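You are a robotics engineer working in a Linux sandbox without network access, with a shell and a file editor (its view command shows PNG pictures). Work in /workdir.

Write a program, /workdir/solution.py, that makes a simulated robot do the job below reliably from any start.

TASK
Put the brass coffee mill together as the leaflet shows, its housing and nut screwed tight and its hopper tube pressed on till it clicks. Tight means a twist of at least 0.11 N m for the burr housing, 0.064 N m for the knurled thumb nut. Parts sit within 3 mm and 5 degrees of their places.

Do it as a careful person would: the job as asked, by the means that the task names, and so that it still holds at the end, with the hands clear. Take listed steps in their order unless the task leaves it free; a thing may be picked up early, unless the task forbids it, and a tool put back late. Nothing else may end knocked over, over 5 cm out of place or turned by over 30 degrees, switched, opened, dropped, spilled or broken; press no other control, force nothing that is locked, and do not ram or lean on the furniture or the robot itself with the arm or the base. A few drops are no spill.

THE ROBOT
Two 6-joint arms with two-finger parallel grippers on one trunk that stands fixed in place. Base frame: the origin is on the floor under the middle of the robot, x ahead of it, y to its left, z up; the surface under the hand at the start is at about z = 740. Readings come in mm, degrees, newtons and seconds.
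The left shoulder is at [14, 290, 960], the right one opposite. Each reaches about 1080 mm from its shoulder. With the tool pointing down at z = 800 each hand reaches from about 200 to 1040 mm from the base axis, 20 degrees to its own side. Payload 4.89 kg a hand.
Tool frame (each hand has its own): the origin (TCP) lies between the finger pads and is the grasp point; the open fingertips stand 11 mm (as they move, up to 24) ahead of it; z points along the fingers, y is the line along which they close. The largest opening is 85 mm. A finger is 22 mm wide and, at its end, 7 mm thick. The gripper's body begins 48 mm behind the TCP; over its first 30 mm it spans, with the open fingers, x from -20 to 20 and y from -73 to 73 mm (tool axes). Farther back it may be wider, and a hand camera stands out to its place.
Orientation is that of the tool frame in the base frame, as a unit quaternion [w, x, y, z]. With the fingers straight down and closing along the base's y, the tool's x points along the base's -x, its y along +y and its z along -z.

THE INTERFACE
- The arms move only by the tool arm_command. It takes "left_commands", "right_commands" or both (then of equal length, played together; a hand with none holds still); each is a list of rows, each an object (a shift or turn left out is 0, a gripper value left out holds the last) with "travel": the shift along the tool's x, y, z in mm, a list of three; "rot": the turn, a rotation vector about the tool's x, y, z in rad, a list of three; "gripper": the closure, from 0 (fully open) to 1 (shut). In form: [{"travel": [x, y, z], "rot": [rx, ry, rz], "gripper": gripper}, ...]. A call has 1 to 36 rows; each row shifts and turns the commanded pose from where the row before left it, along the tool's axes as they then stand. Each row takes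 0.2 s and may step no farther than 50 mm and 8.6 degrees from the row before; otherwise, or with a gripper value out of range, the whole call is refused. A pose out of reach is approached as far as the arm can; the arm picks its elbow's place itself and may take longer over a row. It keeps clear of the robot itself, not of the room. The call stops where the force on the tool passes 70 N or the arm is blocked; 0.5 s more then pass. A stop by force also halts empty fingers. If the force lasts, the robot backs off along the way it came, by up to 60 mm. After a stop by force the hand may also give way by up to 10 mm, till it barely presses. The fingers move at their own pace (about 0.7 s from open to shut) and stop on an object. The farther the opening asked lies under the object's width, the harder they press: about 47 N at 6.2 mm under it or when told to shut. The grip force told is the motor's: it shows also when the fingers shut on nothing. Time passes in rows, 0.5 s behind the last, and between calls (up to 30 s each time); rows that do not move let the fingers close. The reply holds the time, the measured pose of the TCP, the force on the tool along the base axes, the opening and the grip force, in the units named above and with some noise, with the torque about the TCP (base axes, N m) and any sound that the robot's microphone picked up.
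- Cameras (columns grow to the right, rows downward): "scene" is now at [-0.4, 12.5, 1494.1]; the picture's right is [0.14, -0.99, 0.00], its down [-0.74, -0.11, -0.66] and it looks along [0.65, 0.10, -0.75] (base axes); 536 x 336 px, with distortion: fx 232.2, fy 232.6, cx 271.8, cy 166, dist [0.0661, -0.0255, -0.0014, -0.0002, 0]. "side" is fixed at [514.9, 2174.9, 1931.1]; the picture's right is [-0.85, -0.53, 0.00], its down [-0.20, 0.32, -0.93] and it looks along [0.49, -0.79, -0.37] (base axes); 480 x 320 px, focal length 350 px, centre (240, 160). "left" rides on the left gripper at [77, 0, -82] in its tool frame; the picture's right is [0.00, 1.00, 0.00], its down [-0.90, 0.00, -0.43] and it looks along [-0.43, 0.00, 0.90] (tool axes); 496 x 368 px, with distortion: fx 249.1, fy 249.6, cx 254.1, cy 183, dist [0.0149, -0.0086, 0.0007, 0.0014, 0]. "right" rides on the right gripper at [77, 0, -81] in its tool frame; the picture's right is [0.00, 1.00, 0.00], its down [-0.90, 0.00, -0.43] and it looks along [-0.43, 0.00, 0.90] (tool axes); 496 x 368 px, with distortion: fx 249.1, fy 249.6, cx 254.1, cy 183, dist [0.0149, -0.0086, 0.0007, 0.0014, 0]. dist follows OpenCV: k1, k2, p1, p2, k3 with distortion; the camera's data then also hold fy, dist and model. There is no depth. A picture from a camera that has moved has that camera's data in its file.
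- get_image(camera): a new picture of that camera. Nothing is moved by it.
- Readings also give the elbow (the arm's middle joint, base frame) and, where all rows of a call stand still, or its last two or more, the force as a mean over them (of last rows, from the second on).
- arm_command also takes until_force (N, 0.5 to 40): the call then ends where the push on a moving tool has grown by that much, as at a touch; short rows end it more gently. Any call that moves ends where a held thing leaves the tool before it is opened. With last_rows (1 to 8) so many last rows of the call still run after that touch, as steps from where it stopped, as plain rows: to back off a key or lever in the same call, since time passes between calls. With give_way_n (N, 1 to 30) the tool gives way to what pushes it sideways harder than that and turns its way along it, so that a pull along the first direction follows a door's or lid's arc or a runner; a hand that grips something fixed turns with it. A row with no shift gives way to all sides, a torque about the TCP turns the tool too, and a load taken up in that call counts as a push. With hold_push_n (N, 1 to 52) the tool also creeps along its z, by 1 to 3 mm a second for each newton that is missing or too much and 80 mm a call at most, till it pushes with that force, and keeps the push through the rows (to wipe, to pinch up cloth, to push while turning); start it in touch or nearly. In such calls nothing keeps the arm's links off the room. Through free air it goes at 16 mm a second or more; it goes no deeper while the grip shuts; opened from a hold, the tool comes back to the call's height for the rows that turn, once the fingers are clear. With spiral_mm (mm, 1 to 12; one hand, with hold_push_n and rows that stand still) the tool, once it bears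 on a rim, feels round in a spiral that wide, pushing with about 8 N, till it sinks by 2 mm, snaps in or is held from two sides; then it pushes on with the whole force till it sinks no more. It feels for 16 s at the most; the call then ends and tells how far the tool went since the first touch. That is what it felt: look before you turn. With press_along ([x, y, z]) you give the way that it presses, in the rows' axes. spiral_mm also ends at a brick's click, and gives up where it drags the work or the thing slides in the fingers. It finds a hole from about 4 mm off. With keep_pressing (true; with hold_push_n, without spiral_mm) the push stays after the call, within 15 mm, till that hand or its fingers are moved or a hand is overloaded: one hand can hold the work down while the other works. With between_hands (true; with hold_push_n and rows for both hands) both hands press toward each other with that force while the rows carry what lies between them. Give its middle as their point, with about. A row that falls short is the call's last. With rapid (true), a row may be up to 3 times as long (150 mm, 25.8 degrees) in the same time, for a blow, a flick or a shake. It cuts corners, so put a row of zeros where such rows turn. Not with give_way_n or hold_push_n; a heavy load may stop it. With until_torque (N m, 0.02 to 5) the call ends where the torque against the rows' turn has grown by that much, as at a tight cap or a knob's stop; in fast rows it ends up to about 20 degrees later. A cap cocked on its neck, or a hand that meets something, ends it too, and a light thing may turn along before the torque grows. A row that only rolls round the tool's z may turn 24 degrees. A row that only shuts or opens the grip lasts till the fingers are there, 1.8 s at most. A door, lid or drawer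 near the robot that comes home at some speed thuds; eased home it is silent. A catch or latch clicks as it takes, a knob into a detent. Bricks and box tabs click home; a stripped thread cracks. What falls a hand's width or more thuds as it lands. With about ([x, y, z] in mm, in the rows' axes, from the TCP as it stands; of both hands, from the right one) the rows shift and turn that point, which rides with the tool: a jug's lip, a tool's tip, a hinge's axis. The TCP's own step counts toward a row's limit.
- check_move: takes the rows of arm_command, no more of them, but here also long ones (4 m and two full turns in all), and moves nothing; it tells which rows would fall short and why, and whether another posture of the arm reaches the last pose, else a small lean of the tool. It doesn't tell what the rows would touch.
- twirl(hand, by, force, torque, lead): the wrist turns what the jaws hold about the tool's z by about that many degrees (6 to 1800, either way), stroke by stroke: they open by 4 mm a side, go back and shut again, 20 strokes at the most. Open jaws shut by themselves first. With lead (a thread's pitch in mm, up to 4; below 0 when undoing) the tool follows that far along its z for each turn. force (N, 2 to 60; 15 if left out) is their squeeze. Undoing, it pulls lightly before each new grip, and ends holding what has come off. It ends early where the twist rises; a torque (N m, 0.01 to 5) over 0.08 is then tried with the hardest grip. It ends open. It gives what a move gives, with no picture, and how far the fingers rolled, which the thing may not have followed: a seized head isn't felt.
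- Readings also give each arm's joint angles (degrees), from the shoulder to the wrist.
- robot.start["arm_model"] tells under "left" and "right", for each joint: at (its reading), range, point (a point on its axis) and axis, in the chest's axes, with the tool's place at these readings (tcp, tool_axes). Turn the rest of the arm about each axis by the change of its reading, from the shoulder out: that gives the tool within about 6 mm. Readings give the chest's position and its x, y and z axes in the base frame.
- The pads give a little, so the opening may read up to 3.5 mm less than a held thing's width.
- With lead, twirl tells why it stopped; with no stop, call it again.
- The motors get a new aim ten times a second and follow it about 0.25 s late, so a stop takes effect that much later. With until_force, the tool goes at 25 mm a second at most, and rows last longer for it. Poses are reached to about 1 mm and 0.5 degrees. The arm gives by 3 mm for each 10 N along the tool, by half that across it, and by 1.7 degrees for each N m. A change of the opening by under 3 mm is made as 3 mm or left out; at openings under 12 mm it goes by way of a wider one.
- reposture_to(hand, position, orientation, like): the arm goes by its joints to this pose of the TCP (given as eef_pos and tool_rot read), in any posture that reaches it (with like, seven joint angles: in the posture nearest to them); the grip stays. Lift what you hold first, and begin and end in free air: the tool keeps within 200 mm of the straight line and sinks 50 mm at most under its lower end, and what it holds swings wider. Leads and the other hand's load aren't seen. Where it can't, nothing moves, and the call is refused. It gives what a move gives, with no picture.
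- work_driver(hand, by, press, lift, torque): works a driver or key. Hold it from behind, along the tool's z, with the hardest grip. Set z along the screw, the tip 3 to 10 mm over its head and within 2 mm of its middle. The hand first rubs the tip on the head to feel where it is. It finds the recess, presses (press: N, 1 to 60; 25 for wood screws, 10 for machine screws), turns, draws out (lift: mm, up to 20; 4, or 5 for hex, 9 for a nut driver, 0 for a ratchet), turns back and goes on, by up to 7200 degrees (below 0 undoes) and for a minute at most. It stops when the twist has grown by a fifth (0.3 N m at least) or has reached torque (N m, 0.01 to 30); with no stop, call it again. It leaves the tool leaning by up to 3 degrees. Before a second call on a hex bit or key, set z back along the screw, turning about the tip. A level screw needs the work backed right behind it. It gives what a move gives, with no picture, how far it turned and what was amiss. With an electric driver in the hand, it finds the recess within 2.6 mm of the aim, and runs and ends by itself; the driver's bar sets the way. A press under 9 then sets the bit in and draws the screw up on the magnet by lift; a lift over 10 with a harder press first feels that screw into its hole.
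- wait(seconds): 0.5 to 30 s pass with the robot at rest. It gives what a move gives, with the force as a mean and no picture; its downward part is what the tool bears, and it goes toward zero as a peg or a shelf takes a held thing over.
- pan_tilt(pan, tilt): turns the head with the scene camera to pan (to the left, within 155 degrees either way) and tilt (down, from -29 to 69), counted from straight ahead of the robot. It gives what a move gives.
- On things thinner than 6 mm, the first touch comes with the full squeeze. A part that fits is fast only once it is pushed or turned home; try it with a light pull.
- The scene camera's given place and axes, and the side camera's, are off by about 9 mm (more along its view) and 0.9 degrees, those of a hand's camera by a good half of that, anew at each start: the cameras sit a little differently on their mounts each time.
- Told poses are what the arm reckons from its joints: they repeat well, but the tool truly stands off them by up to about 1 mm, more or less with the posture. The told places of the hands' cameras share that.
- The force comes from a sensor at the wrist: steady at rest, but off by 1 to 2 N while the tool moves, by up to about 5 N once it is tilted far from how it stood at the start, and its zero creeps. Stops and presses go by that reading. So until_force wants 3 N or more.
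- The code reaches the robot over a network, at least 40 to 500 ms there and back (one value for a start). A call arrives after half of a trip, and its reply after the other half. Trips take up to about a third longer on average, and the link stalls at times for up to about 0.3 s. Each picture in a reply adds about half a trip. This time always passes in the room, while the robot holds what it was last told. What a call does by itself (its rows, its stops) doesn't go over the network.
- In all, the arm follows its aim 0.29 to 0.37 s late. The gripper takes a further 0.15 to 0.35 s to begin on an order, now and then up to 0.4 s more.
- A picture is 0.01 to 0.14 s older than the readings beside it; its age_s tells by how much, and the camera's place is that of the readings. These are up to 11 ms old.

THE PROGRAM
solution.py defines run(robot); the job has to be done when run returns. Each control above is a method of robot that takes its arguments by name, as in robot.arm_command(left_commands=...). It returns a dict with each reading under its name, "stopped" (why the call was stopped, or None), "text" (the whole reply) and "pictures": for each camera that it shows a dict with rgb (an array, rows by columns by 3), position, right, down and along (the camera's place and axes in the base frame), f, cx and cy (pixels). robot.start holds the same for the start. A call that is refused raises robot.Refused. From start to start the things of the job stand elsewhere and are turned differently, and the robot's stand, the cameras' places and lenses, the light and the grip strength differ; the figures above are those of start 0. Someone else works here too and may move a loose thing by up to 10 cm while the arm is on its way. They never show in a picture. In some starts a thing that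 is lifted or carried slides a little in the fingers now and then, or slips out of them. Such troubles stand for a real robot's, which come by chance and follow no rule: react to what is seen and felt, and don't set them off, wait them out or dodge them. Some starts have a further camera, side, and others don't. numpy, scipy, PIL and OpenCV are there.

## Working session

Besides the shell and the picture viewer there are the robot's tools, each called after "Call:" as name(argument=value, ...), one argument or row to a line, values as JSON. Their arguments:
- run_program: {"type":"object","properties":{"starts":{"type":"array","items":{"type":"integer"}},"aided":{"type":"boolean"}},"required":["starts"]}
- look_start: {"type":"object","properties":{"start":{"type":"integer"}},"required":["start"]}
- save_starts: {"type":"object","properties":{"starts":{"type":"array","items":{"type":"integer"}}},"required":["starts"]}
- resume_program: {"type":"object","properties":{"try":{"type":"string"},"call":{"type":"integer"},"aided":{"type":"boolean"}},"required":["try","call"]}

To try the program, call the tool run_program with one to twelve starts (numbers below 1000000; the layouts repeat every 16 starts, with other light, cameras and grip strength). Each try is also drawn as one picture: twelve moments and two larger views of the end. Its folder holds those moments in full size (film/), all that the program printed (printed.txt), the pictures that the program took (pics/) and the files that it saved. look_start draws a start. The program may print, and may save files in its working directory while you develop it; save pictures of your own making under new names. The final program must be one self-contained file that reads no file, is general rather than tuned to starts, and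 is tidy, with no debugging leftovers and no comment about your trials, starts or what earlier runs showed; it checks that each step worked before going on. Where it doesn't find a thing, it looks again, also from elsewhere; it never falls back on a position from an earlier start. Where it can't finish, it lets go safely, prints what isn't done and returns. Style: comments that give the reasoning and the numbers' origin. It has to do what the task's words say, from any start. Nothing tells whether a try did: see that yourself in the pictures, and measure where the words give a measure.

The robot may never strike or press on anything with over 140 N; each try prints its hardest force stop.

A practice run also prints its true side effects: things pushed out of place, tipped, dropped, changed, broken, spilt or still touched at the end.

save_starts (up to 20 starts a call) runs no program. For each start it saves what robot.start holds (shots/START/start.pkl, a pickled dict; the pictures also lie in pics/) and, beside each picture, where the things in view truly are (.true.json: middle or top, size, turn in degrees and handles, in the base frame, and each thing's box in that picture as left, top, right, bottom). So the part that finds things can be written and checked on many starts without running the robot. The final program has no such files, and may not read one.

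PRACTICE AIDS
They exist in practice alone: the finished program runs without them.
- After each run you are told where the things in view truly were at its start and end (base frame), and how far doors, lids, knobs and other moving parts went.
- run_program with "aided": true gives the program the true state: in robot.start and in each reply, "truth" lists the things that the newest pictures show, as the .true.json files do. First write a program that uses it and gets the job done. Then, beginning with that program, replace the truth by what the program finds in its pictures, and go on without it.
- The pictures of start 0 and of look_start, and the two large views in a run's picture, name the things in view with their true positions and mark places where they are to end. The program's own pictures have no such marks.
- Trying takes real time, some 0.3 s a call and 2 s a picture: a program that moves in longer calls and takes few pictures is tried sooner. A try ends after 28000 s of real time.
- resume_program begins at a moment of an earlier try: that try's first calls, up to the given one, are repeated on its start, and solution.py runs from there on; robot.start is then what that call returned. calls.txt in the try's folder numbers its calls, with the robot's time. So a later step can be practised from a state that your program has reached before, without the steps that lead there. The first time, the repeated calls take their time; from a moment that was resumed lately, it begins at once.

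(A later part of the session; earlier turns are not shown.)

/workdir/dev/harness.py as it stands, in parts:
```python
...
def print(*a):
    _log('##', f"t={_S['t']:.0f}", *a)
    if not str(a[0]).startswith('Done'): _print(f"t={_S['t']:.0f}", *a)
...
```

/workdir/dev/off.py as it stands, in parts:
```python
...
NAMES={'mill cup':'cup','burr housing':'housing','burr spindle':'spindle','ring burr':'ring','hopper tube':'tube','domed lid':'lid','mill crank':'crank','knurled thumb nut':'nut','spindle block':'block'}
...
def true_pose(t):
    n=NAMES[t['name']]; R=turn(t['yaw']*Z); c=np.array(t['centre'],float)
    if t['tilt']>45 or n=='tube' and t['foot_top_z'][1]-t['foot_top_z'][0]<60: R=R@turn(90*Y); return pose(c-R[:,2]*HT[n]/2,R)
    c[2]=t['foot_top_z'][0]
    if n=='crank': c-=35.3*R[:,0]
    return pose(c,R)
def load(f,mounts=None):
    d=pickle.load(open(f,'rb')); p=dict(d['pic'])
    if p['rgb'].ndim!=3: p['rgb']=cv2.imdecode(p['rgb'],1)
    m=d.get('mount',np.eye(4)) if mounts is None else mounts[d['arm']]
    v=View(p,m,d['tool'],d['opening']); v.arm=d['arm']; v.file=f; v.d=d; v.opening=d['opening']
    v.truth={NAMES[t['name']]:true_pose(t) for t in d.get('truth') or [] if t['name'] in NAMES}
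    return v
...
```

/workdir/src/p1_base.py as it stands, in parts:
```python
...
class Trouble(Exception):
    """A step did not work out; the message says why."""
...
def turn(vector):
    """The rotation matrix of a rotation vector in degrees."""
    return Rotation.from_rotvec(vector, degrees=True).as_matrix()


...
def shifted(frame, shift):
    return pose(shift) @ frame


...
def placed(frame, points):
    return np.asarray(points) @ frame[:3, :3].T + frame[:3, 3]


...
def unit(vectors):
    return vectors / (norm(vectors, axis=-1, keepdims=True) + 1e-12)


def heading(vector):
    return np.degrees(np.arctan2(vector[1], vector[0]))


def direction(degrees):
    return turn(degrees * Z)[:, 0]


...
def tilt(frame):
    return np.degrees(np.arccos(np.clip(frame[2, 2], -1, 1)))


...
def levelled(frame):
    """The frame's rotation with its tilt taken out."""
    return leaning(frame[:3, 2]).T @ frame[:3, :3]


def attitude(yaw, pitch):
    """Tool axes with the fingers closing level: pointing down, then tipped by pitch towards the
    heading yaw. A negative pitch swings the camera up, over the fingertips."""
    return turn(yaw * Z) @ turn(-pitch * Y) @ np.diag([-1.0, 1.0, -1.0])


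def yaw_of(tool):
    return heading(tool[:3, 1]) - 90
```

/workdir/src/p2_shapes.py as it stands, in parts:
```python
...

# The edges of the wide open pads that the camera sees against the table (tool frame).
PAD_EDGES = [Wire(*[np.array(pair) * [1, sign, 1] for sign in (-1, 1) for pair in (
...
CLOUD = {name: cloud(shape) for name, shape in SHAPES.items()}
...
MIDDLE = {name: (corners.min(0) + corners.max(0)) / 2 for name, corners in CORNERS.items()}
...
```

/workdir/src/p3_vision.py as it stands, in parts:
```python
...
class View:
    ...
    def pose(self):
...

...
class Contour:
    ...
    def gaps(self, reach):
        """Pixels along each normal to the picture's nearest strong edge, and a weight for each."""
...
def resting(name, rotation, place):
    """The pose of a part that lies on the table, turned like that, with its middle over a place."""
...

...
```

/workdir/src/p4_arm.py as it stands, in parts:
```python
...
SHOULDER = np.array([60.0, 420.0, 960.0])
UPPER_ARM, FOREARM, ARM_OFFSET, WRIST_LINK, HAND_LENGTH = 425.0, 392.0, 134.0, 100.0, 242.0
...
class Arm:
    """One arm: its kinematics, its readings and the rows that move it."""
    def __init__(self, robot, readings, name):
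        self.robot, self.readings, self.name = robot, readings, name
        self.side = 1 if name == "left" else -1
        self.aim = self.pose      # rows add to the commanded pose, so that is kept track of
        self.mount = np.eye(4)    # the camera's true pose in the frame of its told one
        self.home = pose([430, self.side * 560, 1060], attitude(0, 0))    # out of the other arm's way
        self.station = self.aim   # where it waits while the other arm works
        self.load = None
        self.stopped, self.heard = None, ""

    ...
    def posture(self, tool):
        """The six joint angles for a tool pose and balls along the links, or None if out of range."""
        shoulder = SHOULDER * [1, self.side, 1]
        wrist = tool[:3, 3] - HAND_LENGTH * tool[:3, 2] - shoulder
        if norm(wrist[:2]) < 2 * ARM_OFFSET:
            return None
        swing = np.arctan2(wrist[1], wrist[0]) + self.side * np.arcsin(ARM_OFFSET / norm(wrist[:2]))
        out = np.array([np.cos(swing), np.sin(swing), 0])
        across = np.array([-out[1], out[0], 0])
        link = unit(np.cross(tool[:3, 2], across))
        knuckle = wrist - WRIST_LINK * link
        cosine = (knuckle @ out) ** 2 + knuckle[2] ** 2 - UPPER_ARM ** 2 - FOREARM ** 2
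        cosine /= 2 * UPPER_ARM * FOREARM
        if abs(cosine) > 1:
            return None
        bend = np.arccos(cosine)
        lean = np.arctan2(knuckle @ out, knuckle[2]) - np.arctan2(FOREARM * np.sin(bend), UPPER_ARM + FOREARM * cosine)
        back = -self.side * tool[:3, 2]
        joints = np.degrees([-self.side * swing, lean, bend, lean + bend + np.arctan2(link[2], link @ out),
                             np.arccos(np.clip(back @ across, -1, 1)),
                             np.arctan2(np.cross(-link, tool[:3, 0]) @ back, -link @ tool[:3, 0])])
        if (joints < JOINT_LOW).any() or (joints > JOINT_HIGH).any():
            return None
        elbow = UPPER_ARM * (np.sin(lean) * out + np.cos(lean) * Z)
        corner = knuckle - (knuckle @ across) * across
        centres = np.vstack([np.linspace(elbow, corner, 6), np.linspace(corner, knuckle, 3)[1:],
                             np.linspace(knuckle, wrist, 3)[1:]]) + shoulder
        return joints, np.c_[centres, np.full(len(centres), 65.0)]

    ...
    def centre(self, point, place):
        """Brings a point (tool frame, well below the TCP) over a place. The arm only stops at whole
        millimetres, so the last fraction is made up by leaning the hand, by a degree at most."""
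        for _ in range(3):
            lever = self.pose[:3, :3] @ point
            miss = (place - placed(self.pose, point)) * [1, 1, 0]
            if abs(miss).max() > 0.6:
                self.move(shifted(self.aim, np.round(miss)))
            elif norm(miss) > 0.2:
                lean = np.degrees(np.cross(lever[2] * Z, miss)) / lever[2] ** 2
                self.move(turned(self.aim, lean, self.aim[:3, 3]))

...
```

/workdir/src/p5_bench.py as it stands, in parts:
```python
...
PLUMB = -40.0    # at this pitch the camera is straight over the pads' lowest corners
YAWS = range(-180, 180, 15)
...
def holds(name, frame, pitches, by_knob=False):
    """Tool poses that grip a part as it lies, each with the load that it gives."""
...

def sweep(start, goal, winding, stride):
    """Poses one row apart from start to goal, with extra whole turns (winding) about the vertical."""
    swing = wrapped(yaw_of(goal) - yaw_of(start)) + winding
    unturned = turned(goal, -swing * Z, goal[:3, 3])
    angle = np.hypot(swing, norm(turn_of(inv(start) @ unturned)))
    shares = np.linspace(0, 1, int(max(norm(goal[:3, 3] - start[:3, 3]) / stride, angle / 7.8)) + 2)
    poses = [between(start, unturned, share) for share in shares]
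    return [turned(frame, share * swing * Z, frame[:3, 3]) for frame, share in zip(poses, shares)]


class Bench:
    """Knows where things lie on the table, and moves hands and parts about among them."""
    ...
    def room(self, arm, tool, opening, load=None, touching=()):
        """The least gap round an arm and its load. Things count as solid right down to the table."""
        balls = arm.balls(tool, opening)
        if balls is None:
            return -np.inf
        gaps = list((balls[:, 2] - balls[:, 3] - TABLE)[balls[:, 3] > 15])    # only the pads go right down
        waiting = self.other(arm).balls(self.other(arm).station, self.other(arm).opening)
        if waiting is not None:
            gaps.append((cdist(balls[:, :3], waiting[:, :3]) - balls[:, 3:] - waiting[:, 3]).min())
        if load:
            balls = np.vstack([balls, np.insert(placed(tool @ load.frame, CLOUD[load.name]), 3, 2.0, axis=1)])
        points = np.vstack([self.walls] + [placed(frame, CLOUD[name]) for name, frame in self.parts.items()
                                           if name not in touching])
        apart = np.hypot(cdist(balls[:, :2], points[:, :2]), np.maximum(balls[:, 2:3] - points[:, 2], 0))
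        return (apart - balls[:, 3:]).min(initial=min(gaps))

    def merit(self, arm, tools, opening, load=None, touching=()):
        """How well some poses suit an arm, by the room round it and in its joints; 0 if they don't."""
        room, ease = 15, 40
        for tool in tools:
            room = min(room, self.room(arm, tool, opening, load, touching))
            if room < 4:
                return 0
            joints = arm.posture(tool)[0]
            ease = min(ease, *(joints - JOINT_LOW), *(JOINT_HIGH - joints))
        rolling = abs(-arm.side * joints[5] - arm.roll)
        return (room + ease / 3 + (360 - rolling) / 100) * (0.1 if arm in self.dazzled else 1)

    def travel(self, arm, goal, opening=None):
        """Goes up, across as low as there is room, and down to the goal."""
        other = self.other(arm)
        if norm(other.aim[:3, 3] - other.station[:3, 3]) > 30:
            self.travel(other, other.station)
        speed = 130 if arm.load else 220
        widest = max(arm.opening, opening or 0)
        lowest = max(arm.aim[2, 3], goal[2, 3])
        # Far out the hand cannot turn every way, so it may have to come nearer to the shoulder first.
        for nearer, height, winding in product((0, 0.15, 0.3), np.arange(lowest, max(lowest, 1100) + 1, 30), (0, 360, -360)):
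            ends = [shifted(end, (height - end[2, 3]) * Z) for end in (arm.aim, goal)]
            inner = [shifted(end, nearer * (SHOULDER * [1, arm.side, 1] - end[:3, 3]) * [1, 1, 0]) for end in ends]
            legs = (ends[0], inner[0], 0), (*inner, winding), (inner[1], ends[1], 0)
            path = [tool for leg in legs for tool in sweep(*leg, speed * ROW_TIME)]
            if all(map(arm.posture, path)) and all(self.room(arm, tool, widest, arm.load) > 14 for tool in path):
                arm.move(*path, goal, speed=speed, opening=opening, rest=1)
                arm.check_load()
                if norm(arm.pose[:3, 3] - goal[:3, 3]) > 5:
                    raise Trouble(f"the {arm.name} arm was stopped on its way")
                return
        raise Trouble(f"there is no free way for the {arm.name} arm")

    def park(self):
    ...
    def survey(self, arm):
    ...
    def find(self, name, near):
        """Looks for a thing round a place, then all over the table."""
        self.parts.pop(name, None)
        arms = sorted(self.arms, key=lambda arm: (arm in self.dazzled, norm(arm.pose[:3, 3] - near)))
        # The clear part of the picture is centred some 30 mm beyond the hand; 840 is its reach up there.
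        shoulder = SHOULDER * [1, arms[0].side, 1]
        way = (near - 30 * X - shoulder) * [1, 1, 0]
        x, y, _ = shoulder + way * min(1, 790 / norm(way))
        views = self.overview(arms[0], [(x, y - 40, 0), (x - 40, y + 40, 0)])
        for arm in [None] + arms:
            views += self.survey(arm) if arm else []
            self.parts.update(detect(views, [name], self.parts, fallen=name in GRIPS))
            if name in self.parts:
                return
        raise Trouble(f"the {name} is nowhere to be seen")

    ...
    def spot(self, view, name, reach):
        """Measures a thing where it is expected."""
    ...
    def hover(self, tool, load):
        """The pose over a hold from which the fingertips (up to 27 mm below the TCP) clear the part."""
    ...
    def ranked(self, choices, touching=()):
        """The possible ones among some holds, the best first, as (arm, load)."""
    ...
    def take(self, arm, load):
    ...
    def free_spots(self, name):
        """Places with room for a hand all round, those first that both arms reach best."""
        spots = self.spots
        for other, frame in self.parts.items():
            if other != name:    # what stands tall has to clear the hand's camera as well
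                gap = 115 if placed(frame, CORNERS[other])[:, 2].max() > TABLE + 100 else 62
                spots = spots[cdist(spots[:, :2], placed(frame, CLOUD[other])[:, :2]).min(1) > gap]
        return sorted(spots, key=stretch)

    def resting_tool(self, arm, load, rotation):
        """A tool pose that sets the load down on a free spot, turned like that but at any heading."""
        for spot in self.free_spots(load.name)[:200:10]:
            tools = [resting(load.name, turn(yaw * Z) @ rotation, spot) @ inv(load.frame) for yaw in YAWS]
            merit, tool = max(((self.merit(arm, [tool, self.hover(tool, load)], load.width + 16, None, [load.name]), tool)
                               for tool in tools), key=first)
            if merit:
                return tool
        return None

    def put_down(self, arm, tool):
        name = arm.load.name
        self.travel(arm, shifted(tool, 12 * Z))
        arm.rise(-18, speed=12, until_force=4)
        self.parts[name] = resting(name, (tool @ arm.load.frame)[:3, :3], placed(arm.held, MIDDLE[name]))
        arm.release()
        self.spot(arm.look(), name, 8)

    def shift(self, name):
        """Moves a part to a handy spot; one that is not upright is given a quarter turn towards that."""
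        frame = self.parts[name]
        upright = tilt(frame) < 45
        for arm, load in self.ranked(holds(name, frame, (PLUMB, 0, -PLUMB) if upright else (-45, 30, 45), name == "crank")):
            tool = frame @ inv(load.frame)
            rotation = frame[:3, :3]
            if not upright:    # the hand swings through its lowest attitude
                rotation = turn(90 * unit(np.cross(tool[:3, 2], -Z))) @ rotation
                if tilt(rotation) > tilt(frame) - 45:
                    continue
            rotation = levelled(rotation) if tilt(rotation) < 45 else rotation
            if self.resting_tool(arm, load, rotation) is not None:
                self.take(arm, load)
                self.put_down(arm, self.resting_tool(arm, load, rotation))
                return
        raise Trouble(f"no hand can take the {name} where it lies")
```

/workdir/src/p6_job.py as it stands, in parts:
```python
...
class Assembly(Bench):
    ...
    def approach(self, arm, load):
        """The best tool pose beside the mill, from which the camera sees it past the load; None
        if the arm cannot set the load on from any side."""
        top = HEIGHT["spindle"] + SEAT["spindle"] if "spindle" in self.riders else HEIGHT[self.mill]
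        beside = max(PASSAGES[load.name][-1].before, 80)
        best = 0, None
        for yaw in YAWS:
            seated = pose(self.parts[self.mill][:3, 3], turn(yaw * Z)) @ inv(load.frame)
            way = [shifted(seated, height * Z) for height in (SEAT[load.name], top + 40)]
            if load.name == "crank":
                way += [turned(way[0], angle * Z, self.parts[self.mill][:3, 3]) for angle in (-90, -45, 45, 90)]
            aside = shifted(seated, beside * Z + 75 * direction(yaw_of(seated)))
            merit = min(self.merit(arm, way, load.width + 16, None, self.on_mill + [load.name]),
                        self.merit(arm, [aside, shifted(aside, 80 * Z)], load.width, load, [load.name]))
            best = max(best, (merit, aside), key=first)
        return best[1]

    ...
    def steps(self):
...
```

```bash
cd /workdir && cat > dev/f.sh <<'E'
#!/bin/bash
# filter for log lines on stdin
sed -E 's/ +/ /g; s/\[ /[/g; s/\. /  /g; s/\.\]/]/g; s/ +/ /g; s/ \]/]/g; s/ daim=\[[^]]*\]//; s/ q7=[-0-9]*//; s/ g=[0-9.]*//; s/ Tz=[-0-9.]*//; s/stopped in //; s/\((left|right) hand\): //' | cut -c1-${1:-140}
E
chmod +x dev/f.sh; grep -B5 -A9 "ring is not in" runs/029_start1/log.txt | dev/f.sh; echo; grep -B3 "cup is not in" runs/029_start3/log.txt | dev/f.sh; echo;  grep -m1 -B7 "met something" runs/029_start1/log.txt | dev/f.sh; echo; grep -m1 -B3 "no free way" runs/029_start12/log.txt | dev/f.sh; echo; grep -h "miss " runs/029_start{1,12}/log.txt | dev/f.sh | tr '\n' ';'
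```

```text
v024 reach_for<take ring [672, -62] z740 y77 t0
 fit spot<reach_for ring s=0.86 [672.59 -61.67 739.62] tilt [0 0] hd -0.0 moved [0.26 0.25 -0.04]
c107 t=227.1 r reach_for<take n=1 p=[671.5 -55 779.3] yaw=-269.6 w=66.3 F=[-0.3 0.5 -0.1] 
c108 t=229.5 r jaws<take n=1 p=[671.5 -55 779.4] yaw=-269.6 w=38.3 F=[-0.51 0.4 0.09] 
c109 t=231.0 r take<fetch n=3 p=[671.3 -54.9 804.8] yaw=-269.6 w=27.7 F=[-0.3 0.5 -0.3] STOP row 3 the held thing left the tool; the comma 
## t=231 Trying again: the ring is not in the fingers.
c110 t=232.8 r jaws<release n=1 p=[671.3 -54.9 804.7] yaw=-269.6 w=43.6 F=[-0.36 0.52 -0.4] 
c111 t=238.3 r travel<overview n=23 p=[641.4 -94.9 1039.6] yaw=0.1 w=85.1 F=[0.03 -0.14 0.16] 
v025 overview<find ring [671, -57] z740 y79 t0
c113 t=240.8 r travel<overview n=7 p=[601 -15.1 1039.9] yaw=0.1 w=85.1 F=[0 -0.31 -0.04] 
v026 overview<find cup [588, 1] z740 y153 t0; spindle [588, 1] z779 y-134 t0; ring [671, -57] z740 y79 t0; housing [588, 1] z776 y-42 t0
 detect ring [671.59 -56.72 739.92] tilt [-0 -0] hd 0.0
c115 t=245.5 r travel<reach_for n=16 p=[677.1 -60.5 810.6] yaw=-29.8 w=68.0 F=[-0.5 -2.1 0.1] 
v027 reach_for<take ring [671, -57] z740 y79 t0
 fit spot<reach_for ring s=0.87 [671.34 -56.98 739.63] tilt [-0 -0] hd 0.0 moved [-0.25 -0.26 -0.28]

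 fit spot<reach_for cup s=0.74 [815.23 -74.78 740.86] tilt [0 0] hd -0.0 moved [-0.05 -0.08 0.18]
c25 t=54.1 r jaws<take n=1 p=[810 -74.2 786.3] yaw=0.1 w=50.8 F=[2.3 0.71 2.26] 
c26 t=55.9 r take<shift n=3 p=[810 -74.2 811.1] yaw=0.1 w=37.3 F=[2.6 0.9 1.2] STOP row 3 the held thing left the tool; the comma 
## t=56 Trying again: the cup is not in the fingers.

c188 t=396.9 l travel<reach_for n=29 p=[757 64.2 807.7] yaw=-150.0 w=79.2 F=[-0.2 0.1 0.5] 
v041 reach_for<take lid [762, 68] z740 y72 t0
 fit spot<reach_for lid s=0.85 [761.58 67.63 739.84] tilt [0 0] hd -0.0 moved [-0.03 1.04 -0.09]
c190 t=398.3 l reach_for<take n=1 p=[757.2 65.5 807.7] yaw=-150.0 w=79.2 F=[-0.1 0.5 0.4] 
c191 t=401.6 l reach_for<take n=8 p=[757.9 65 799.6] yaw=-150.0 w=79.2 F=[-0.1 0.4 0.1] STOP row 8 the arm was blocked (forearm on somethin 
v042 reach_for<take lid [762, 68] z740 y72 t0
 fit spot<reach_for lid s=0.84 [761.68 67.65 740] tilt [0 0] hd -0.0 moved [0.1 0.02 0.16]
## t=402 Trying again: the fingers met something on their way to the lid.

 fit spot<set_on ring s=0.80 [568.03 41.04 795.18] tilt [-1.03 0.16] hd -29.9 moved [0.37 0.18 -0.22]
## t=232 Done: put the ring burr in
c122 t=238.6 r travel<travel n=26 p=[430.2 -559.8 1060.5] yaw=-0.1 w=54.4 F=[0.16 -0.49 0.54] 
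## t=239 Trying again: there is no free way for the left arm.

 miss [-0.09 0.15] lean [0.27 -0.23]; miss [0.28 -0.15] lean [0.19 -0.21]; miss [0.02 0.14] lean [-0.15 0.48]; miss [0.13 -0.14] lean [0.43 0.47]; miss [-0.12 0.13] lean [-5.58 0.54]; miss [-0.12 0.21] lean [-0.1 0.15]; miss [0.2 0.08] lean [0.12 -1.07]; miss [0.41 -0.51] lean [0.03 0.69]; miss [0.07 0.13] lean [-0.14 0.15]; miss [-0.3 1] lean [-1.07 0.18];
```

```bash
cd /workdir && sed -n "/Done: put the ring/,/Done: press/p" runs/029_start1/log.txt | grep -v "travel<\|centre<\|reach_for<take n" | sed -E 's/(cup|housing|ring) \[[^;]*;//g' | dev/f.sh 125; echo; sed -n "/Done: put the lid/,/does not go/p" runs/029_start8/log.txt | grep -v "travel<\|centre<\|reach_for" | sed -E 's/(cup|housing|ring|tube|lid) \[[^;]*;?//g' | head -16 | dev/f.sh 125
```

```text
## t=279 Done: put the ring burr in
v032 reach_for<take tube [690, 222] z740 y138 t90
 fit spot<reach_for tube s=0.70 [718.16 196.53 765.29] tilt [-60.33 -66.78] hd 137.9 moved [1.02 0.39 -0.17]
v033 reach_for<take tube [690, 222] z740 y138 t90
 fit spot<reach_for tube s=0.63 [718.3 196.78 765.7] tilt [-59.9 -67.18] hd 138.3 moved [0.15 0.25 0.41]
c143 t=297.5 l jaws<take n=1 p=[689.1 223 775.7] yaw=-41.8 w=50.8 F=[0 0.44 0.51] 
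c144 t=298.9 l take<shift n=3 p=[689 222.8 800] yaw=-41.8 w=50.8 F=[0 -0.3 -1.2] 
c146 t=309.1 l put_down<shift n=8 p=[599.1 -124.6 780.5] yaw=33.2 w=50.8 F=[-0.2 -1.8 -0.3] STOP row 7 the force on the tool 
c147 t=310.5 l jaws<release n=1 p=[599 -124.6 780.5] yaw=33.1 w=67.3 F=[-0.26 -1.76 -0.82] 
v034 put_down<shift tube [591, -129] z740 y33 t0
 fit spot<put_down tube s=0.77 [592.11 -128.73 740.31] tilt [0.21 -0.22] hd -146.7 moved [1.21 1.22 0.18]
v035 reach_for<take tube [591, -129] z740 y33 t0
 fit spot<reach_for tube s=0.75 [591.97 -128.84 740.03] tilt [0.21 -0.22] hd -146.8 moved [-0.14 -0.11 -0.28]
v036 reach_for<take tube [591, -129] z740 y33 t0
 fit spot<reach_for tube s=0.74 [591.87 -128.65 739.79] tilt [0.21 -0.22] hd -146.8 moved [-0.1 0.19 -0.24]
c156 t=330.9 r jaws<take n=1 p=[596.1 -124.5 805.7] yaw=59.8 w=50.8 F=[-0.59 0.06 0.17] 
c157 t=332.4 r take<fetch n=3 p=[595.3 -125.2 830.6] yaw=59.7 w=50.8 F=[-0.3 -0.3 -2.4] 
v037 set_on<run spindle [588, 1] z779 y-134 t0; tube [652, -41] z824 y-60 t0
 fit spot_load<set_on tube s=0.75 [651.58 -40.99 823.67] tilt [0.03 0.22] hd 120.0 moved [-0.06 -0.41 -0.15]
 fit spot<spot_mill mill up to the ring s=0.64 [587.54 0.66 740.05] tilt [0 0] hd 0.0 moved [-0.02 -0.19 0.05]
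v038 set_on<run spindle [588, 1] z779 y-134 t0; tube [590, 2] z922 y-60 t0
 fit spot_tip<set_on ? s=0.45 [584.85 2.13 779.05] tilt [-0.28 0.42] hd -44.7 moved [-2.69 1.47 0]
c162 t=345.6 r feed<set_on n=13 p=[593 -0.7 925.8] yaw=-33.3 w=50.8 F=[0.1 -1.9 -1.5] 
 miss [-0.12 0.13] lean [-5.58 0.54]
c165 t=352.2 r feed<set_on n=18 p=[590.1 0 890.9] yaw=-33.4 w=50.8 F=[0.3 -1.5 -1.7] 
c166 t=353.4 r feed<set_on n=2 p=[593.6 -2.7 889.9] yaw=-33.3 w=50.8 F=[-0.6 -1.7 -1.5] 
 miss [-0.12 0.21] lean [-0.1 0.15]
c170 t=359.8 r feed<set_on n=12 p=[592.5 -2.6 868.1] yaw=-33.3 w=50.8 F=[0.4 -1.9 0.6] 
c171 t=360.8 r ease<release n=1 p=[592.4 -2.6 868.5] yaw=-33.3 w=50.8 F=[0.3 -2.2 -1.6] 
c172 t=362.9 r jaws<release n=1 p=[592.4 -2.6 868.6] yaw=-33.3 w=67.3 F=[0.1 -2 -0.53] 
v039 set_on<run spindle [588, 1] z779 y-134 t0; tube [587, 1] z802 y-60 t0
 fit spot<set_on tube s=0.81 [587.38 0.86 801.92] tilt [-0.1 0.15] hd 120.1 moved [-0.19 0.6 -0.14]
## t=363 Done: set the hopper tube on
v040 press_tube<run spindle [588, 1] z779 y-134 t0; tube [587, 1] z802 y-60 t0
 fit spot<press_tube tube s=0.65 [587.84 0.95 801.87] tilt [0 0] hd 0.0 moved [0.47 0.09 -0.05]
c176 t=368.7 r press_tube<run n=3 p=[589.6 0.3 903.3] yaw=-15.1 w=41.9 F=[0.14 -0.16 0.29] 
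c177 t=370.4 r bear<press_tube n=4 p=[589.5 0.4 899.3] yaw=-15.1 w=41.9 F=[-0.08 -0.26 2.05] 
c178 t=371.8 r bear<press_tube n=3 p=[589.8 0.6 899.1] yaw=-15.1 w=42.2 F=[-0.78 -0.78 10.58] 
c179 t=373.2 r bear<press_tube n=3 p=[590.6 0.8 898.9] yaw=-15.1 w=42.9 F=[-1.81 -1.38 18.6] 
c180 t=375.4 r bear<press_tube n=3 p=[590.4 0.5 899.3] yaw=-15.1 w=40.9 F=[-1.14 -1.56 21.38] 
c181 t=376.9 r bear<press_tube n=3 p=[590.4 0.4 899.1] yaw=-15.1 w=40.9 F=[-1.34 -1.37 27.24] 
c182 t=378.3 r bear<press_tube n=3 p=[589.9 0.5 898.1] yaw=-15.1 w=40.9 F=[-2.58 -3.35 33.36] HEARD snap
c183 t=379.7 r bear<press_tube n=3 p=[589.9 0.3 898.1] yaw=-15.1 w=40.9 F=[-3.08 -1.71 36.41] 
c184 t=381.2 r bear<press_tube n=3 p=[589.7 0.1 898.1] yaw=-15.2 w=40.9 F=[-0.72 -1.38 36.08] 
c185 t=383.3 r ease<press_tube n=3 p=[587.6 -0.6 898.5] yaw=-15.1 w=42.9 F=[0.3 -0.1 0.3] 
c186 t=384.4 r press_tube<run n=1 p=[587.7 -0.6 914.1] yaw=-15.1 w=42.9 F=[-0.2 -0.3 0.4] 
## t=384 Done: press the tube till it clicks

## t=374 Done: put the lid on
c181 t=393.0 r jaws<take n=1 p=[719.7 -231 769.9] yaw=55.7 w=18.8 F=[1.77 0.19 1.58] 
c182 t=394.5 r take<fetch n=3 p=[719.6 -231.4 794.8] yaw=55.6 w=18.8 F=[2.3 0.5 1.1] 
v041 set_on<run spindle [627, 138] z779 y-166 t0; crank [575, 43] z905 y61 t0; 
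 fit spot_load<set_on crank s=0.46 [590.57 70.71 901.64] tilt [0.31 -0.1] hd -120.3 moved [-0.22 -0.93 -3.64]
 fit spot<spot_mill mill up to the lid s=0.64 [627.44 138.08 739.65] tilt [0 0] hd -0.1 moved [0.36 0.89 -0.35]
v042 set_on<run spindle [627, 138] z779 y-166 t0; crank [612, 111] z924 y61 t0; 
 fit spot_tip<set_on ? s=0.00 [626.26 136.9 778.65] tilt [-0.45 -0.65] hd 14.8 moved [-1.18 -1.18 0]
c187 t=407.7 r feed<set_on n=1 p=[624.6 134.1 952.3] yaw=-120.7 w=18.8 F=[-1.2 1.5 -0.8] 
 miss [-0.04 -0.08] lean [0.85 -1.04]
c191 t=413.2 r feed<set_on n=7 p=[622.3 133.8 945.2] yaw=-120.7 w=18.8 F=[-1.5 1.6 0.9] STOP row 7 the force on the tool chan
c192 t=414.3 r feed<set_on n=1 p=[622.4 133.9 951.7] yaw=-120.7 w=18.8 F=[-1 0.7 -0.8] 
c193 t=415.4 r feed<set_on n=1 p=[623.8 134.1 952.1] yaw=-120.7 w=18.8 F=[-0.8 1.3 -1.1] 
 miss [-0.12 -0.24] lean [0.25 -0.01]
c197 t=420.8 r feed<set_on n=7 p=[623.9 134.3 945.4] yaw=-120.6 w=18.8 F=[-0.8 1.8 0.8] STOP row 7 the force on the tool chan
c198 t=421.9 r feed<set_on n=1 p=[624 134.3 951.9] yaw=-120.6 w=18.8 F=[-1.4 1.1 -0.7] 
```

```bash
cd /workdir && grep "^c" runs/029_start8/log.txt | tail -3 | cut -c1-170; grep "^c" runs/029_start8/log.txt | grep "feed" | awk '{print $9,$10,$11,$12,$13}' | tail -0; cat > dev/mock.py <<'E'
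# kinematic mock: runs the whole job's planning on true layouts (optionally with parts moved)
exec(open('/workdir/dev/off.py').read())
import json, time
def layout(s):
    T={}
    for d in glob.glob('/workdir/shots/*'):
        if int(d.split('/')[-1])%16==s:
            for f in glob.glob(d+'/pics/*.true.json'):
                for t in json.load(open(f))['things']: T[t['name']]=t
    return {NAMES[n]:true_pose(t) for n,t in T.items() if n in NAMES}
CLOCK=[0]
def setpose(arm,T,q=None):
    r=arm.readings; x,y,z,w=Rotation.from_matrix(T[:3,:3]).as_quat()
    r[arm.name+'_eef_pos']=T[:3,3].copy(); r[arm.name+'_tool_rot']=[w,x,y,z]
    p=arm.posture(T)
    if p is not None: r[arm.name+'_joint angles']=[0]*6+[p[0][5]]
    else: print('    !! out of range',T[:3,3],yaw_of(T),sys._getframe(3).f_code.co_name)
def call(self,control,**a):
    rows=a[self.name+'_commands']; CLOCK[0]+=len(rows)*.2+.9; setpose(self,self.aim); self.stopped=None
    if 'gripper' in rows[0]: self.readings[self.name+'_grip_width']=85.2*(1-rows[0]['gripper'])
    if 'until_torque' in a or sys._getframe(3).f_code.co_name=='put_down' and 'until_force' in a: self.stopped='x'
Arm.call=call; Arm.look=lambda s:None; Arm.bear=lambda s,*a:setattr(s,'heard','snap')
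def cl(s):
    if s.load: s.readings[s.name+'_grip_width']=s.load.width
Arm.check_load=cl
for n in dir(Assembly):
    if n.startswith('spot') or n.startswith('check_'): setattr(Assembly,n,lambda s,*a,**k:None)
def trial(s,rng=None):
    class R: start=pickle.load(open(f'/workdir/shots/{s}/start.pkl','rb')); Refused=OSError
    A=Assembly(R); P=layout(s); P['block']=shifted(P['spindle'],-5*Z)
    xy=np.array([placed(T,MIDDLE[n]) for n,T in P.items()]); front,back=xy[:,0].min()-5,xy[:,0].max()+100
    msg=''
    if rng is not None:
        n=rng.choice([k for k in P if k not in('spindle','block')])
        for _ in range(99):
            T=shifted(P[n],rng.uniform(60,100)*direction(rng.uniform(0,360))); c=placed(T,MIDDLE[n])
            if front<c[0]<back-50 and min(cdist(placed(T,CLOUD[n]),placed(F,CLOUD[k])).min() for k,F in P.items() if k!=n)>20: P[n]=T; msg=f'{n}->{c[:2]}'; break
    def explore():
        A.park(); nv=[len(A.survey(a)) for a in A.arms]; A.parts=dict(P); assert nv==[4,4],nv
        A.walls=np.array([(back,y,1005) for y in np.arange(-210,211,10.)+xy[:,1].mean()])
        A.spots=np.array([(x,y,740.) for x in np.arange(front,back-60,10) for y in range(-400,500,10)])
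    A.explore=explore; CLOCK[0]=0; t=time.time(); sh=[]; o=A.shift; A.shift=lambda n,*a:(sh.append(n),o(n,*a))[1]
    try:
        for st in A.steps(): st[1](*st[2:])
        A.park(); res='ok'
    except Trouble as e: res=f'FAIL {st[0]}: {e}'
    if res!='ok' or rng is None: print(s,msg,res,A.parts.get(A.mill,np.eye(4))[:2,3],sh,f'{CLOCK[0]:.0f}s cpu {time.time()-t:.0f}',flush=True)
    return A
if __name__=='__main__':
    for s in (map(int,sys.argv[2:]) if sys.argv[2:] else range(16)):
        for k in range(max(1,int(sys.argv[1]))): trial(s,np.random.default_rng(s*100+k) if int(sys.argv[1]) else None)
E
python3 - <<'E'
s=open('/workdir/src/p5_bench.py').read()
i=s.index('        if load:\n            balls = np.vstack'); j=s.index('    def merit(')
s=s[:i]+'''        bulk = balls[balls[:, 3] > 20]
        if load:
            balls = np.vstack([balls, np.insert(placed(tool @ load.frame, CLOUD[load.name]), 3, 2.0, axis=1)])
        gaps.append(gap(balls, self.walls))
        for name, frame in self.parts.items():
            gaps.append(gap(bulk if name in touching else balls, placed(frame, CLOUD[name])))
        return min(gaps)

'''+s[j:]
s=s.replace('''"""The least gap round an arm and its load. Things count as solid right down to the table."""''','''"""The least gap round an arm and its load; fingers and load may touch the named things."""''')
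s=s.replace('''def sweep(''','''def gap(balls, points):
    """The least gap between balls and things that count as solid from their points down."""
    apart = np.hypot(cdist(balls[:, :2], points[:, :2]), np.maximum(balls[:, 2:3] - points[:, 2], 0))
    return (apart - balls[:, 3:]).min(initial=np.inf)


def sweep(''')
s=s.replace('''                gap = 115 if''','''                margin = 115 if''').replace(".min(1) > gap]",".min(1) > margin]")
s=s.replace('''            if all(map(arm.posture, path)) and all(self.room(arm, tool, widest, arm.load) > 14 for tool in path):
''','''            # The ends of the way may be tight places; away from them the margin grows to 15 mm.
            margins = np.minimum(2 + cdist(np.array(path)[:, :3, 3], np.array(ends)[:, :3, 3]).min(1) / 4, 15)
            if all(map(arm.posture, path)) and all(self.room(arm, tool, widest, arm.load) > margin
                                                   for tool, margin in zip(path, margins)):
''')
open('/workdir/src/p5_bench.py','w').write(s)
s=open('/workdir/src/p4_arm.py').read()
s=s.replace("elif norm(miss) > 0.2:","elif norm(miss) > 0.2 and lever[2] < -20:").replace("(tool frame, well below the TCP)","(tool frame)")
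open('/workdir/src/p4_arm.py','w').write(s)
E
timeout 550 python3 dev/mock.py 0 2>&1 | tail -40
```

```text
c369 t=637.5 r centre<feed n=1 p=[621.7 135.3 945.4] daim=[-2.6  7.4 -3. ] yaw=-140.6 q7=175 w=18.8 g=42.4 F=[-1.2  3.7  6. ] Tz=-0.24  
c370 t=638.9 r feed<set_on n=9 p=[621.6 135.  945.4] daim=[0. 0. 0.] yaw=-140.6 q7=175 w=18.8 g=42.9 F=[-1.4  1.4  1.4] Tz=-0.2 STOP stopped in row 3 (right hand): the fo
c371 t=640.0 r feed<set_on n=1 p=[621.7 134.8 945.4] daim=[-0.   0.2 -2.9] yaw=-140.5 q7=175 w=18.8 g=42.5 F=[-0.8  1.5  6.2] Tz=-0.12  
0  ok [559.94 -10.01] ['cup', 'tube'] 383s cpu 5
    !! out of range [660.61  16.35 933.85] -149.9910993168879 feed
    !! out of range [660.59  16.35 917.39] -149.9910993168879 rise
    !! out of range [660.59  16.35 917.39] -149.9910993168879 jaws
1  FAIL set the thumb nut on: there is no free way for the right arm [666.99  19.97] ['cup', 'tube'] 293s cpu 4
2  FAIL set the hopper tube on: no hand can take the tube where it lies [583.05 -89.97] ['cup', 'tube'] 170s cpu 2
3  ok [676.93 -89.94] ['cup', 'tube'] 377s cpu 5
4  FAIL set the hopper tube on: no hand can take the tube where it lies [506.97  90.02] ['cup', 'tube'] 165s cpu 2
5  FAIL set the hopper tube on: no hand can take the tube where it lies [ 625. -144.] ['tube'] 146s cpu 2
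    !! out of range [641.53 -66.23 933.85] -210.03478901241948 feed
    !! out of range [641.51 -66.23 917.39] -210.03478901241948 rise
    !! out of range [641.51 -66.23 917.39] -210.03478901241948 jaws
6  FAIL set the thumb nut on: there is no free way for the left arm [647.9  -69.93] ['cup', 'tube', 'crank'] 344s cpu 5
7  FAIL screw the nut tight: there is no free way for the left arm [502.3    9.95] ['cup', 'tube', 'crank'] 357s cpu 6
8  ok [627. 138.] ['tube'] 378s cpu 5
9  ok [511.02   0.05] ['cup', 'tube', 'crank'] 396s cpu 7
10  ok [557.83  29.93] ['cup', 'tube'] 381s cpu 5
11  FAIL set the hopper tube on: no hand can take the tube where it lies [633.77  69.95] ['cup', 'tube'] 179s cpu 2
12  FAIL set the hopper tube on: no hand can take the tube where it lies [557.93  30.04] ['cup', 'tube'] 165s cpu 2
13  ok [ 533.05 -110.03] ['cup', 'tube'] 393s cpu 6
14  FAIL set the hopper tube on: no hand can take the tube where it lies [688.     0.02] ['cup', 'tube'] 160s cpu 2
15  ok [594.83 -50.05] ['cup', 'tube'] 397s cpu 5
```

```bash
cd /workdir && python3 - <<'E'
s=open('/workdir/src/p5_bench.py').read()
i=s.index('    def shift(self, name):')
s=s[:i]+'''    def shift(self, name):
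        """Moves a part to a handy spot. One that is not upright gets a quarter turn towards that,
        if a hand can come at it slantwise where it lies."""
        frame = self.parts[name]
        for swing, pitches in ((90, (-45, 25, 35, 45)), (0, (-40, -20, 0, 20, 40))):
            for arm, load in self.ranked(holds(name, frame, pitches, by_knob=name == "crank")):
                fingers = (frame @ inv(load.frame))[:3, 2]
                rotation = turn(swing * unit(np.cross(fingers, -Z))) @ frame[:3, :3]
                if swing and tilt(rotation) > tilt(frame) - 45:
                    continue
                tool = self.resting_tool(arm, load, levelled(rotation) if tilt(rotation) < 45 else rotation)
                if tool is not None:
                    self.take(arm, load)
                    self.put_down(arm, tool)
                    return
        raise Trouble(f"no hand can take the {name} where it lies")
'''
open('/workdir/src/p5_bench.py','w').write(s)
s=open('/workdir/src/p6_job.py').read()
s=s.replace("for angle in (-90, -45, 45, 90)]","for angle in range(-90, 91, 15)]")
open('/workdir/src/p6_job.py','w').write(s)
E
cat > /tmp/a.py <<'E'
__name__='x'
exec(open('dev/mock.py').read())
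A=trial(7); a=A.arms[0]
print(a.aim[:3,3],yaw_of(a.aim),A.arms[1].aim[:3,3],yaw_of(A.arms[1].aim),A.arms[1].station[:3,3])
T=pose([757.9,65,799.6],attitude(-150,-40)); j,B=a.posture(T); print(j)
for n,F in (('spindle',pose([588,1,779])),('mill up to the tube',pose([588,1,740]))):
    print(n,np.array([gap(b[None],placed(F,CLOUD[n]))+65 for b in B]))
print(B[4:,:3].round())
E
python3 /tmp/a.py; timeout 550 python3 dev/mock.py 0 1 2 4 5 6 11 12 14 2>&1 | tail -40
```

```text
7  FAIL screw the nut tight: there is no free way for the left arm [502.27  10.06] ['cup', 'tube', 'crank'] 357s cpu 8
[ 430.04  560.01 1060.04] -0.02527762831577718 [ 430.01 -560.01 1060.02] -0.011671889142633063 [ 430. -560. 1060.]
[  26.67   51.62   84.13  160.5   122.48 -130.65]
spindle [468.72 394.41 322.05 253.22 191.87 147.65  90.24  58.87  49.49  78.63]
mill up to the tube [478.86 403.87 330.46 259.55 193.73 139.8   92.12  72.73  89.62 109.69]
[[553. 172. 999.]
 [602. 148. 943.]
 [572.  88. 943.]
 [542.  28. 943.]
 [583.   8. 964.]
 [623. -13. 985.]]
1  FAIL put the crank on: the crank cannot be brought upright into a hand [667.    20.05] ['cup', 'tube', 'crank', 'crank', 'crank', 'crank'] 339s cpu 8
2  ok [583.   -90.04] ['cup', 'tube', 'tube', 'crank'] 412s cpu 7
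4  FAIL set the hopper tube on: the tube cannot be brought upright into a hand [507.01  89.99] ['cup', 'tube', 'tube', 'tube', 'tube'] 235s cpu 3
5  FAIL put the crank on: the crank cannot be brought upright into a hand [ 625. -144.] ['tube', 'tube', 'crank', 'crank', 'crank', 'crank'] 355s cpu 9
6  FAIL put the crank on: the crank cannot be brought upright into a hand [647.96 -69.96] ['cup', 'tube', 'crank', 'crank', 'crank', 'crank'] 356s cpu 10
11  FAIL set the hopper tube on: there is no free way for the left arm [633.8   70.04] ['cup', 'tube', 'tube'] 241s cpu 4
12  ok [558.04  29.99] ['cup', 'tube', 'tube', 'crank'] 408s cpu 7
14  FAIL put the crank on: the crank cannot be brought upright into a hand [687.95   0.03] ['cup', 'tube', 'tube', 'crank', 'crank', 'crank', 'crank'] 363s cpu 9
```

```bash
cd /workdir && sed -i 's/np.full(len(centres), 65.0)/np.full(len(centres), 57.0)/' src/p4_arm.py && cat > /tmp/a.py <<'E'
__name__='x'
exec(open('dev/mock.py').read())
ot=Bench.travel
def tr(self,arm,goal,opening=None):
    try: ot(self,arm,goal,opening)
    except Trouble:
        for T in (arm.aim,goal):
            print(' end',T[:3,3],round(yaw_of(T)),T[:3,2],arm.posture(T) and arm.posture(T)[0],[round(max(-99,self.room(arm,shifted(T,h*Z),max(arm.opening,opening or 0),arm.load))) for h in range(0,250,30)])
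        raise
Bench.travel=tr
for s in (7,11,4): A=trial(s)
F=A.parts.get('tube')
if F is not None:
  print(placed(F,MIDDLE['tube']),heading(F[:3,2]))
  for a in A.arms:
    print([(round(yaw_of(t)),round(max(-99,A.room(a,t,79))),round(max(-99,A.room(a,A.hover(t,l),79)))) for t,l in holds('tube',F,(-45,25,35,45))])
E
python3 /tmp/a.py
```

```text
 end [ 430.04  560.01 1060.04] 0 [ 0.  0. -1.] [-40.53 -15.56 115.46  99.92  89.98 -40.56] [330, 360, 390, 420, 450, 480, 510, 540, 570]
 end [423.1    3.16 958.62] 5 [ 0.94  0.08 -0.34] [ 55.6   31.74 125.09 210.29 144.94  31.24] [57, 73, 96, 122, 150, 178, 207, 236, 265]
7  FAIL screw the nut tight: there is no free way for the left arm [502.27  10.06] ['cup', 'tube', 'crank'] 357s cpu 8
 end [661.57 -53.71 770.54] 39 [-0.7  -0.57 -0.42] [14.35 71.79 39.3  59.14 43.38 29.65] [6, 6, 8, 31, 41, 48, 65, 87, 112]
 end [ 430.  560. 1060.] 0 [ 0.  0. -1.] [-40.52 -15.55 115.46  99.91  90.   -40.52] [336, 366, 396, 426, 456, 486, 516, 546, 576]
 end [ 430.   -559.96 1059.96] 0 [ 0. -0. -1.] [-40.52 -15.56 115.48  99.93  90.   -40.55] [340, 370, 400, 430, 460, 490, 520, 550, 580]
 end [657.56 -63.69 862.02] -45 [-0.45  0.45 -0.77] [ 8.89 44.12 72.12 89.93 58.71 46.4 ] [35, 63, 93, 105, 119, 137, 159, 182, 206]
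11  FAIL set the hopper tube on: there is no free way for the left arm [633.8   70.04] ['cup', 'tube', 'tube'] 224s cpu 4
4  FAIL set the hopper tube on: the tube cannot be brought upright into a hand [507.01  89.99] ['cup', 'tube', 'tube', 'tube', 'tube'] 235s cpu 3
[506.96 -40.1  765.56] 88.05325860507904
[(88, -33, -9), (88, 12, 44), (88, 12, 44), (88, 12, 44), (-92, 12, 44), (-92, -15, 0), (-92, -20, -10), (-92, -33, -17)]
[(88, -33, -9), (88, 12, 44), (88, 12, 44), (88, 12, 44), (-92, 12, 44), (-92, -15, 0), (-92, -20, -10), (-92, -33, -17)]
```

```bash
cd /workdir && python3 - <<'E'
s=open('/workdir/src/p5_bench.py').read()
i=s.index('    def shift(self, name):')
s=s[:i]+'''    def shift(self, name):
        """Moves a part to a handy spot. One that is not upright gets a quarter turn towards that,
        if a hand can come at it from the right side where it lies."""
        frame = self.parts[name]
        plans = [(arm, load, righted(frame, load)) for arm, load in self.ranked(useful_holds(name, frame))
                 if tilt(frame) > 45]
        plans += [(arm, load, frame[:3, :3])
                  for arm, load in self.ranked(holds(name, frame, (-40, -20, 0, 20, 40), by_knob=name == "crank"))]
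        for arm, load, rotation in plans:
            tool = self.resting_tool(arm, load, rotation)
            if tool is not None:
                self.take(arm, load)
                self.put_down(arm, tool)
                return
        raise Trouble(f"no hand can take the {name} where it lies")
'''
i=s.index('    def resting_tool('); j=s.index('    def put_down(')
s=s[:i]+'''    def resting_tool(self, arm, load, rotation):
        """A tool pose that sets the load down on a free spot, turned like that but at a heading
        that lets the work go on."""
        rotation = levelled(rotation) if tilt(rotation) < 45 else rotation
        for spot in self.free_spots(load.name)[:300:15]:
            frames = [resting(load.name, turn(yaw * Z) @ rotation, spot) for yaw in YAWS]
            rated = [(self.merit(arm, [tool, self.hover(tool, load)], load.width + 16, None, [load.name]), tool)
                     for tool in frames @ inv(load.frame)]
            for merit, tool in sorted(rated, key=first, reverse=True):
                if merit and self.ranked(useful_holds(load.name, tool @ load.frame), [load.name]):
                    return tool
        return None

'''+s[j:]
s=s.replace('''def gap(''','''def righted(frame, load):
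    """How a part is turned once the hand that holds it slantwise has swung down and on, by 90 degrees."""
    return turn(90 * unit(np.cross((frame @ inv(load.frame))[:3, 2], -Z))) @ frame[:3, :3]


def useful_holds(name, frame):
    """For an upright part the holds with the camera straight over it, else those that right it."""
    if tilt(frame) < 45:
        return holds(name, frame, [PLUMB])
    return [(tool, load) for tool, load in holds(name, frame, (-45, 35, 45), by_knob=name == "crank")
            if tilt(righted(frame, load)) < tilt(frame) - 45]


def gap(''')
i=s.index('        # Far out the hand cannot'); j=s.index('            legs = ')
s=s[:i]+'''        heights = np.arange(lowest, max(lowest, 1100) + 1, 30)
        # If the hand cannot turn on the direct way, it turns pointing down, nearer to the shoulder.
        for nearer, height, winding in product((0, 0.1, 0.25), heights, (0, 360, -360)):
            inner = ends = [shifted(end, (height - end[2, 3]) * Z) for end in (arm.aim, goal)]
            if nearer:
                inner = [pose(end[:3, 3] + nearer * (arm.shoulder - end[:3, 3]) * [1, 1, 0], attitude(yaw_of(end), 0))
                         for end in ends]
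'''+s[j:]
s=s.replace('''        shoulder = SHOULDER * [1, arms[0].side, 1]
''','''        shoulder = arms[0].shoulder
''')
open('/workdir/src/p5_bench.py','w').write(s)
s=open('/workdir/src/p4_arm.py').read()
s=s.replace('''        shoulder = SHOULDER * [1, self.side, 1]
        wrist = tool[:3, 3] - HAND_LENGTH * tool[:3, 2] - shoulder''','''        wrist = tool[:3, 3] - HAND_LENGTH * tool[:3, 2] - self.shoulder''').replace("[1:]]) + shoulder","[1:]]) + self.shoulder")
s=s.replace('''        self.aim = self.pose      #''','''        self.shoulder = SHOULDER * [1, self.side, 1]
        self.aim = self.pose      #''')
open('/workdir/src/p4_arm.py','w').write(s)
s=open('/workdir/src/p6_job.py').read()
s=s.replace("for angle in range(-90, 91, 15)]","for angle in (-15, 15)]")
s=s.replace('''        for yaw in YAWS:
            seated''','''        square = load.name == "crank" and heading(self.parts["spindle"][:3, 0])
        for yaw in square + np.arange(0, 360, 90) if load.name == "crank" else YAWS:
            seated''')
open('/workdir/src/p6_job.py','w').write(s)
E
(timeout 550 python3 dev/mock.py 0 0 1 2 3 4 5 6 7 > /tmp/o1 2>&1 &  timeout 550 python3 dev/mock.py 0 8 9 10 11 12 13 14 15 > /tmp/o2 2>&1; wait); cat /tmp/o1 /tmp/o2
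```

```text
0  ok [559.86 -10.04] ['cup', 'tube'] 387s cpu 5
1  ok [667.    20.05] ['cup', 'tube'] 364s cpu 5
2  ok [583.   -90.04] ['cup', 'tube', 'tube', 'crank'] 417s cpu 5
3  ok [677.05 -90.  ] ['cup', 'tube'] 368s cpu 5
4  ok [507.01  89.99] ['cup', 'tube', 'tube'] 393s cpu 6
5  FAIL put the crank on: the crank cannot be brought upright into a hand [ 625. -144.] ['tube', 'tube', 'crank', 'crank', 'crank', 'crank'] 335s cpu 6
6  ok [647.96 -69.96] ['cup', 'tube', 'crank'] 402s cpu 6
7  ok [502.27  10.06] ['cup', 'tube', 'crank'] 400s cpu 6
8  ok [627. 138.] ['tube'] 391s cpu 5
9  ok [510.97  -0.06] ['cup', 'tube', 'crank'] 397s cpu 7
10  ok [557.84  30.03] ['cup', 'tube'] 381s cpu 6
11  ok [633.8   70.04] ['cup', 'tube', 'tube'] 417s cpu 6
12  ok [558.04  29.99] ['cup', 'tube', 'tube', 'crank'] 400s cpu 6
13  ok [ 533.05 -110.03] ['cup', 'tube'] 398s cpu 6
14  ok [687.95   0.03] ['cup', 'tube', 'tube', 'crank'] 425s cpu 6
15  ok [594.79 -50.  ] ['cup', 'tube'] 399s cpu 5
```

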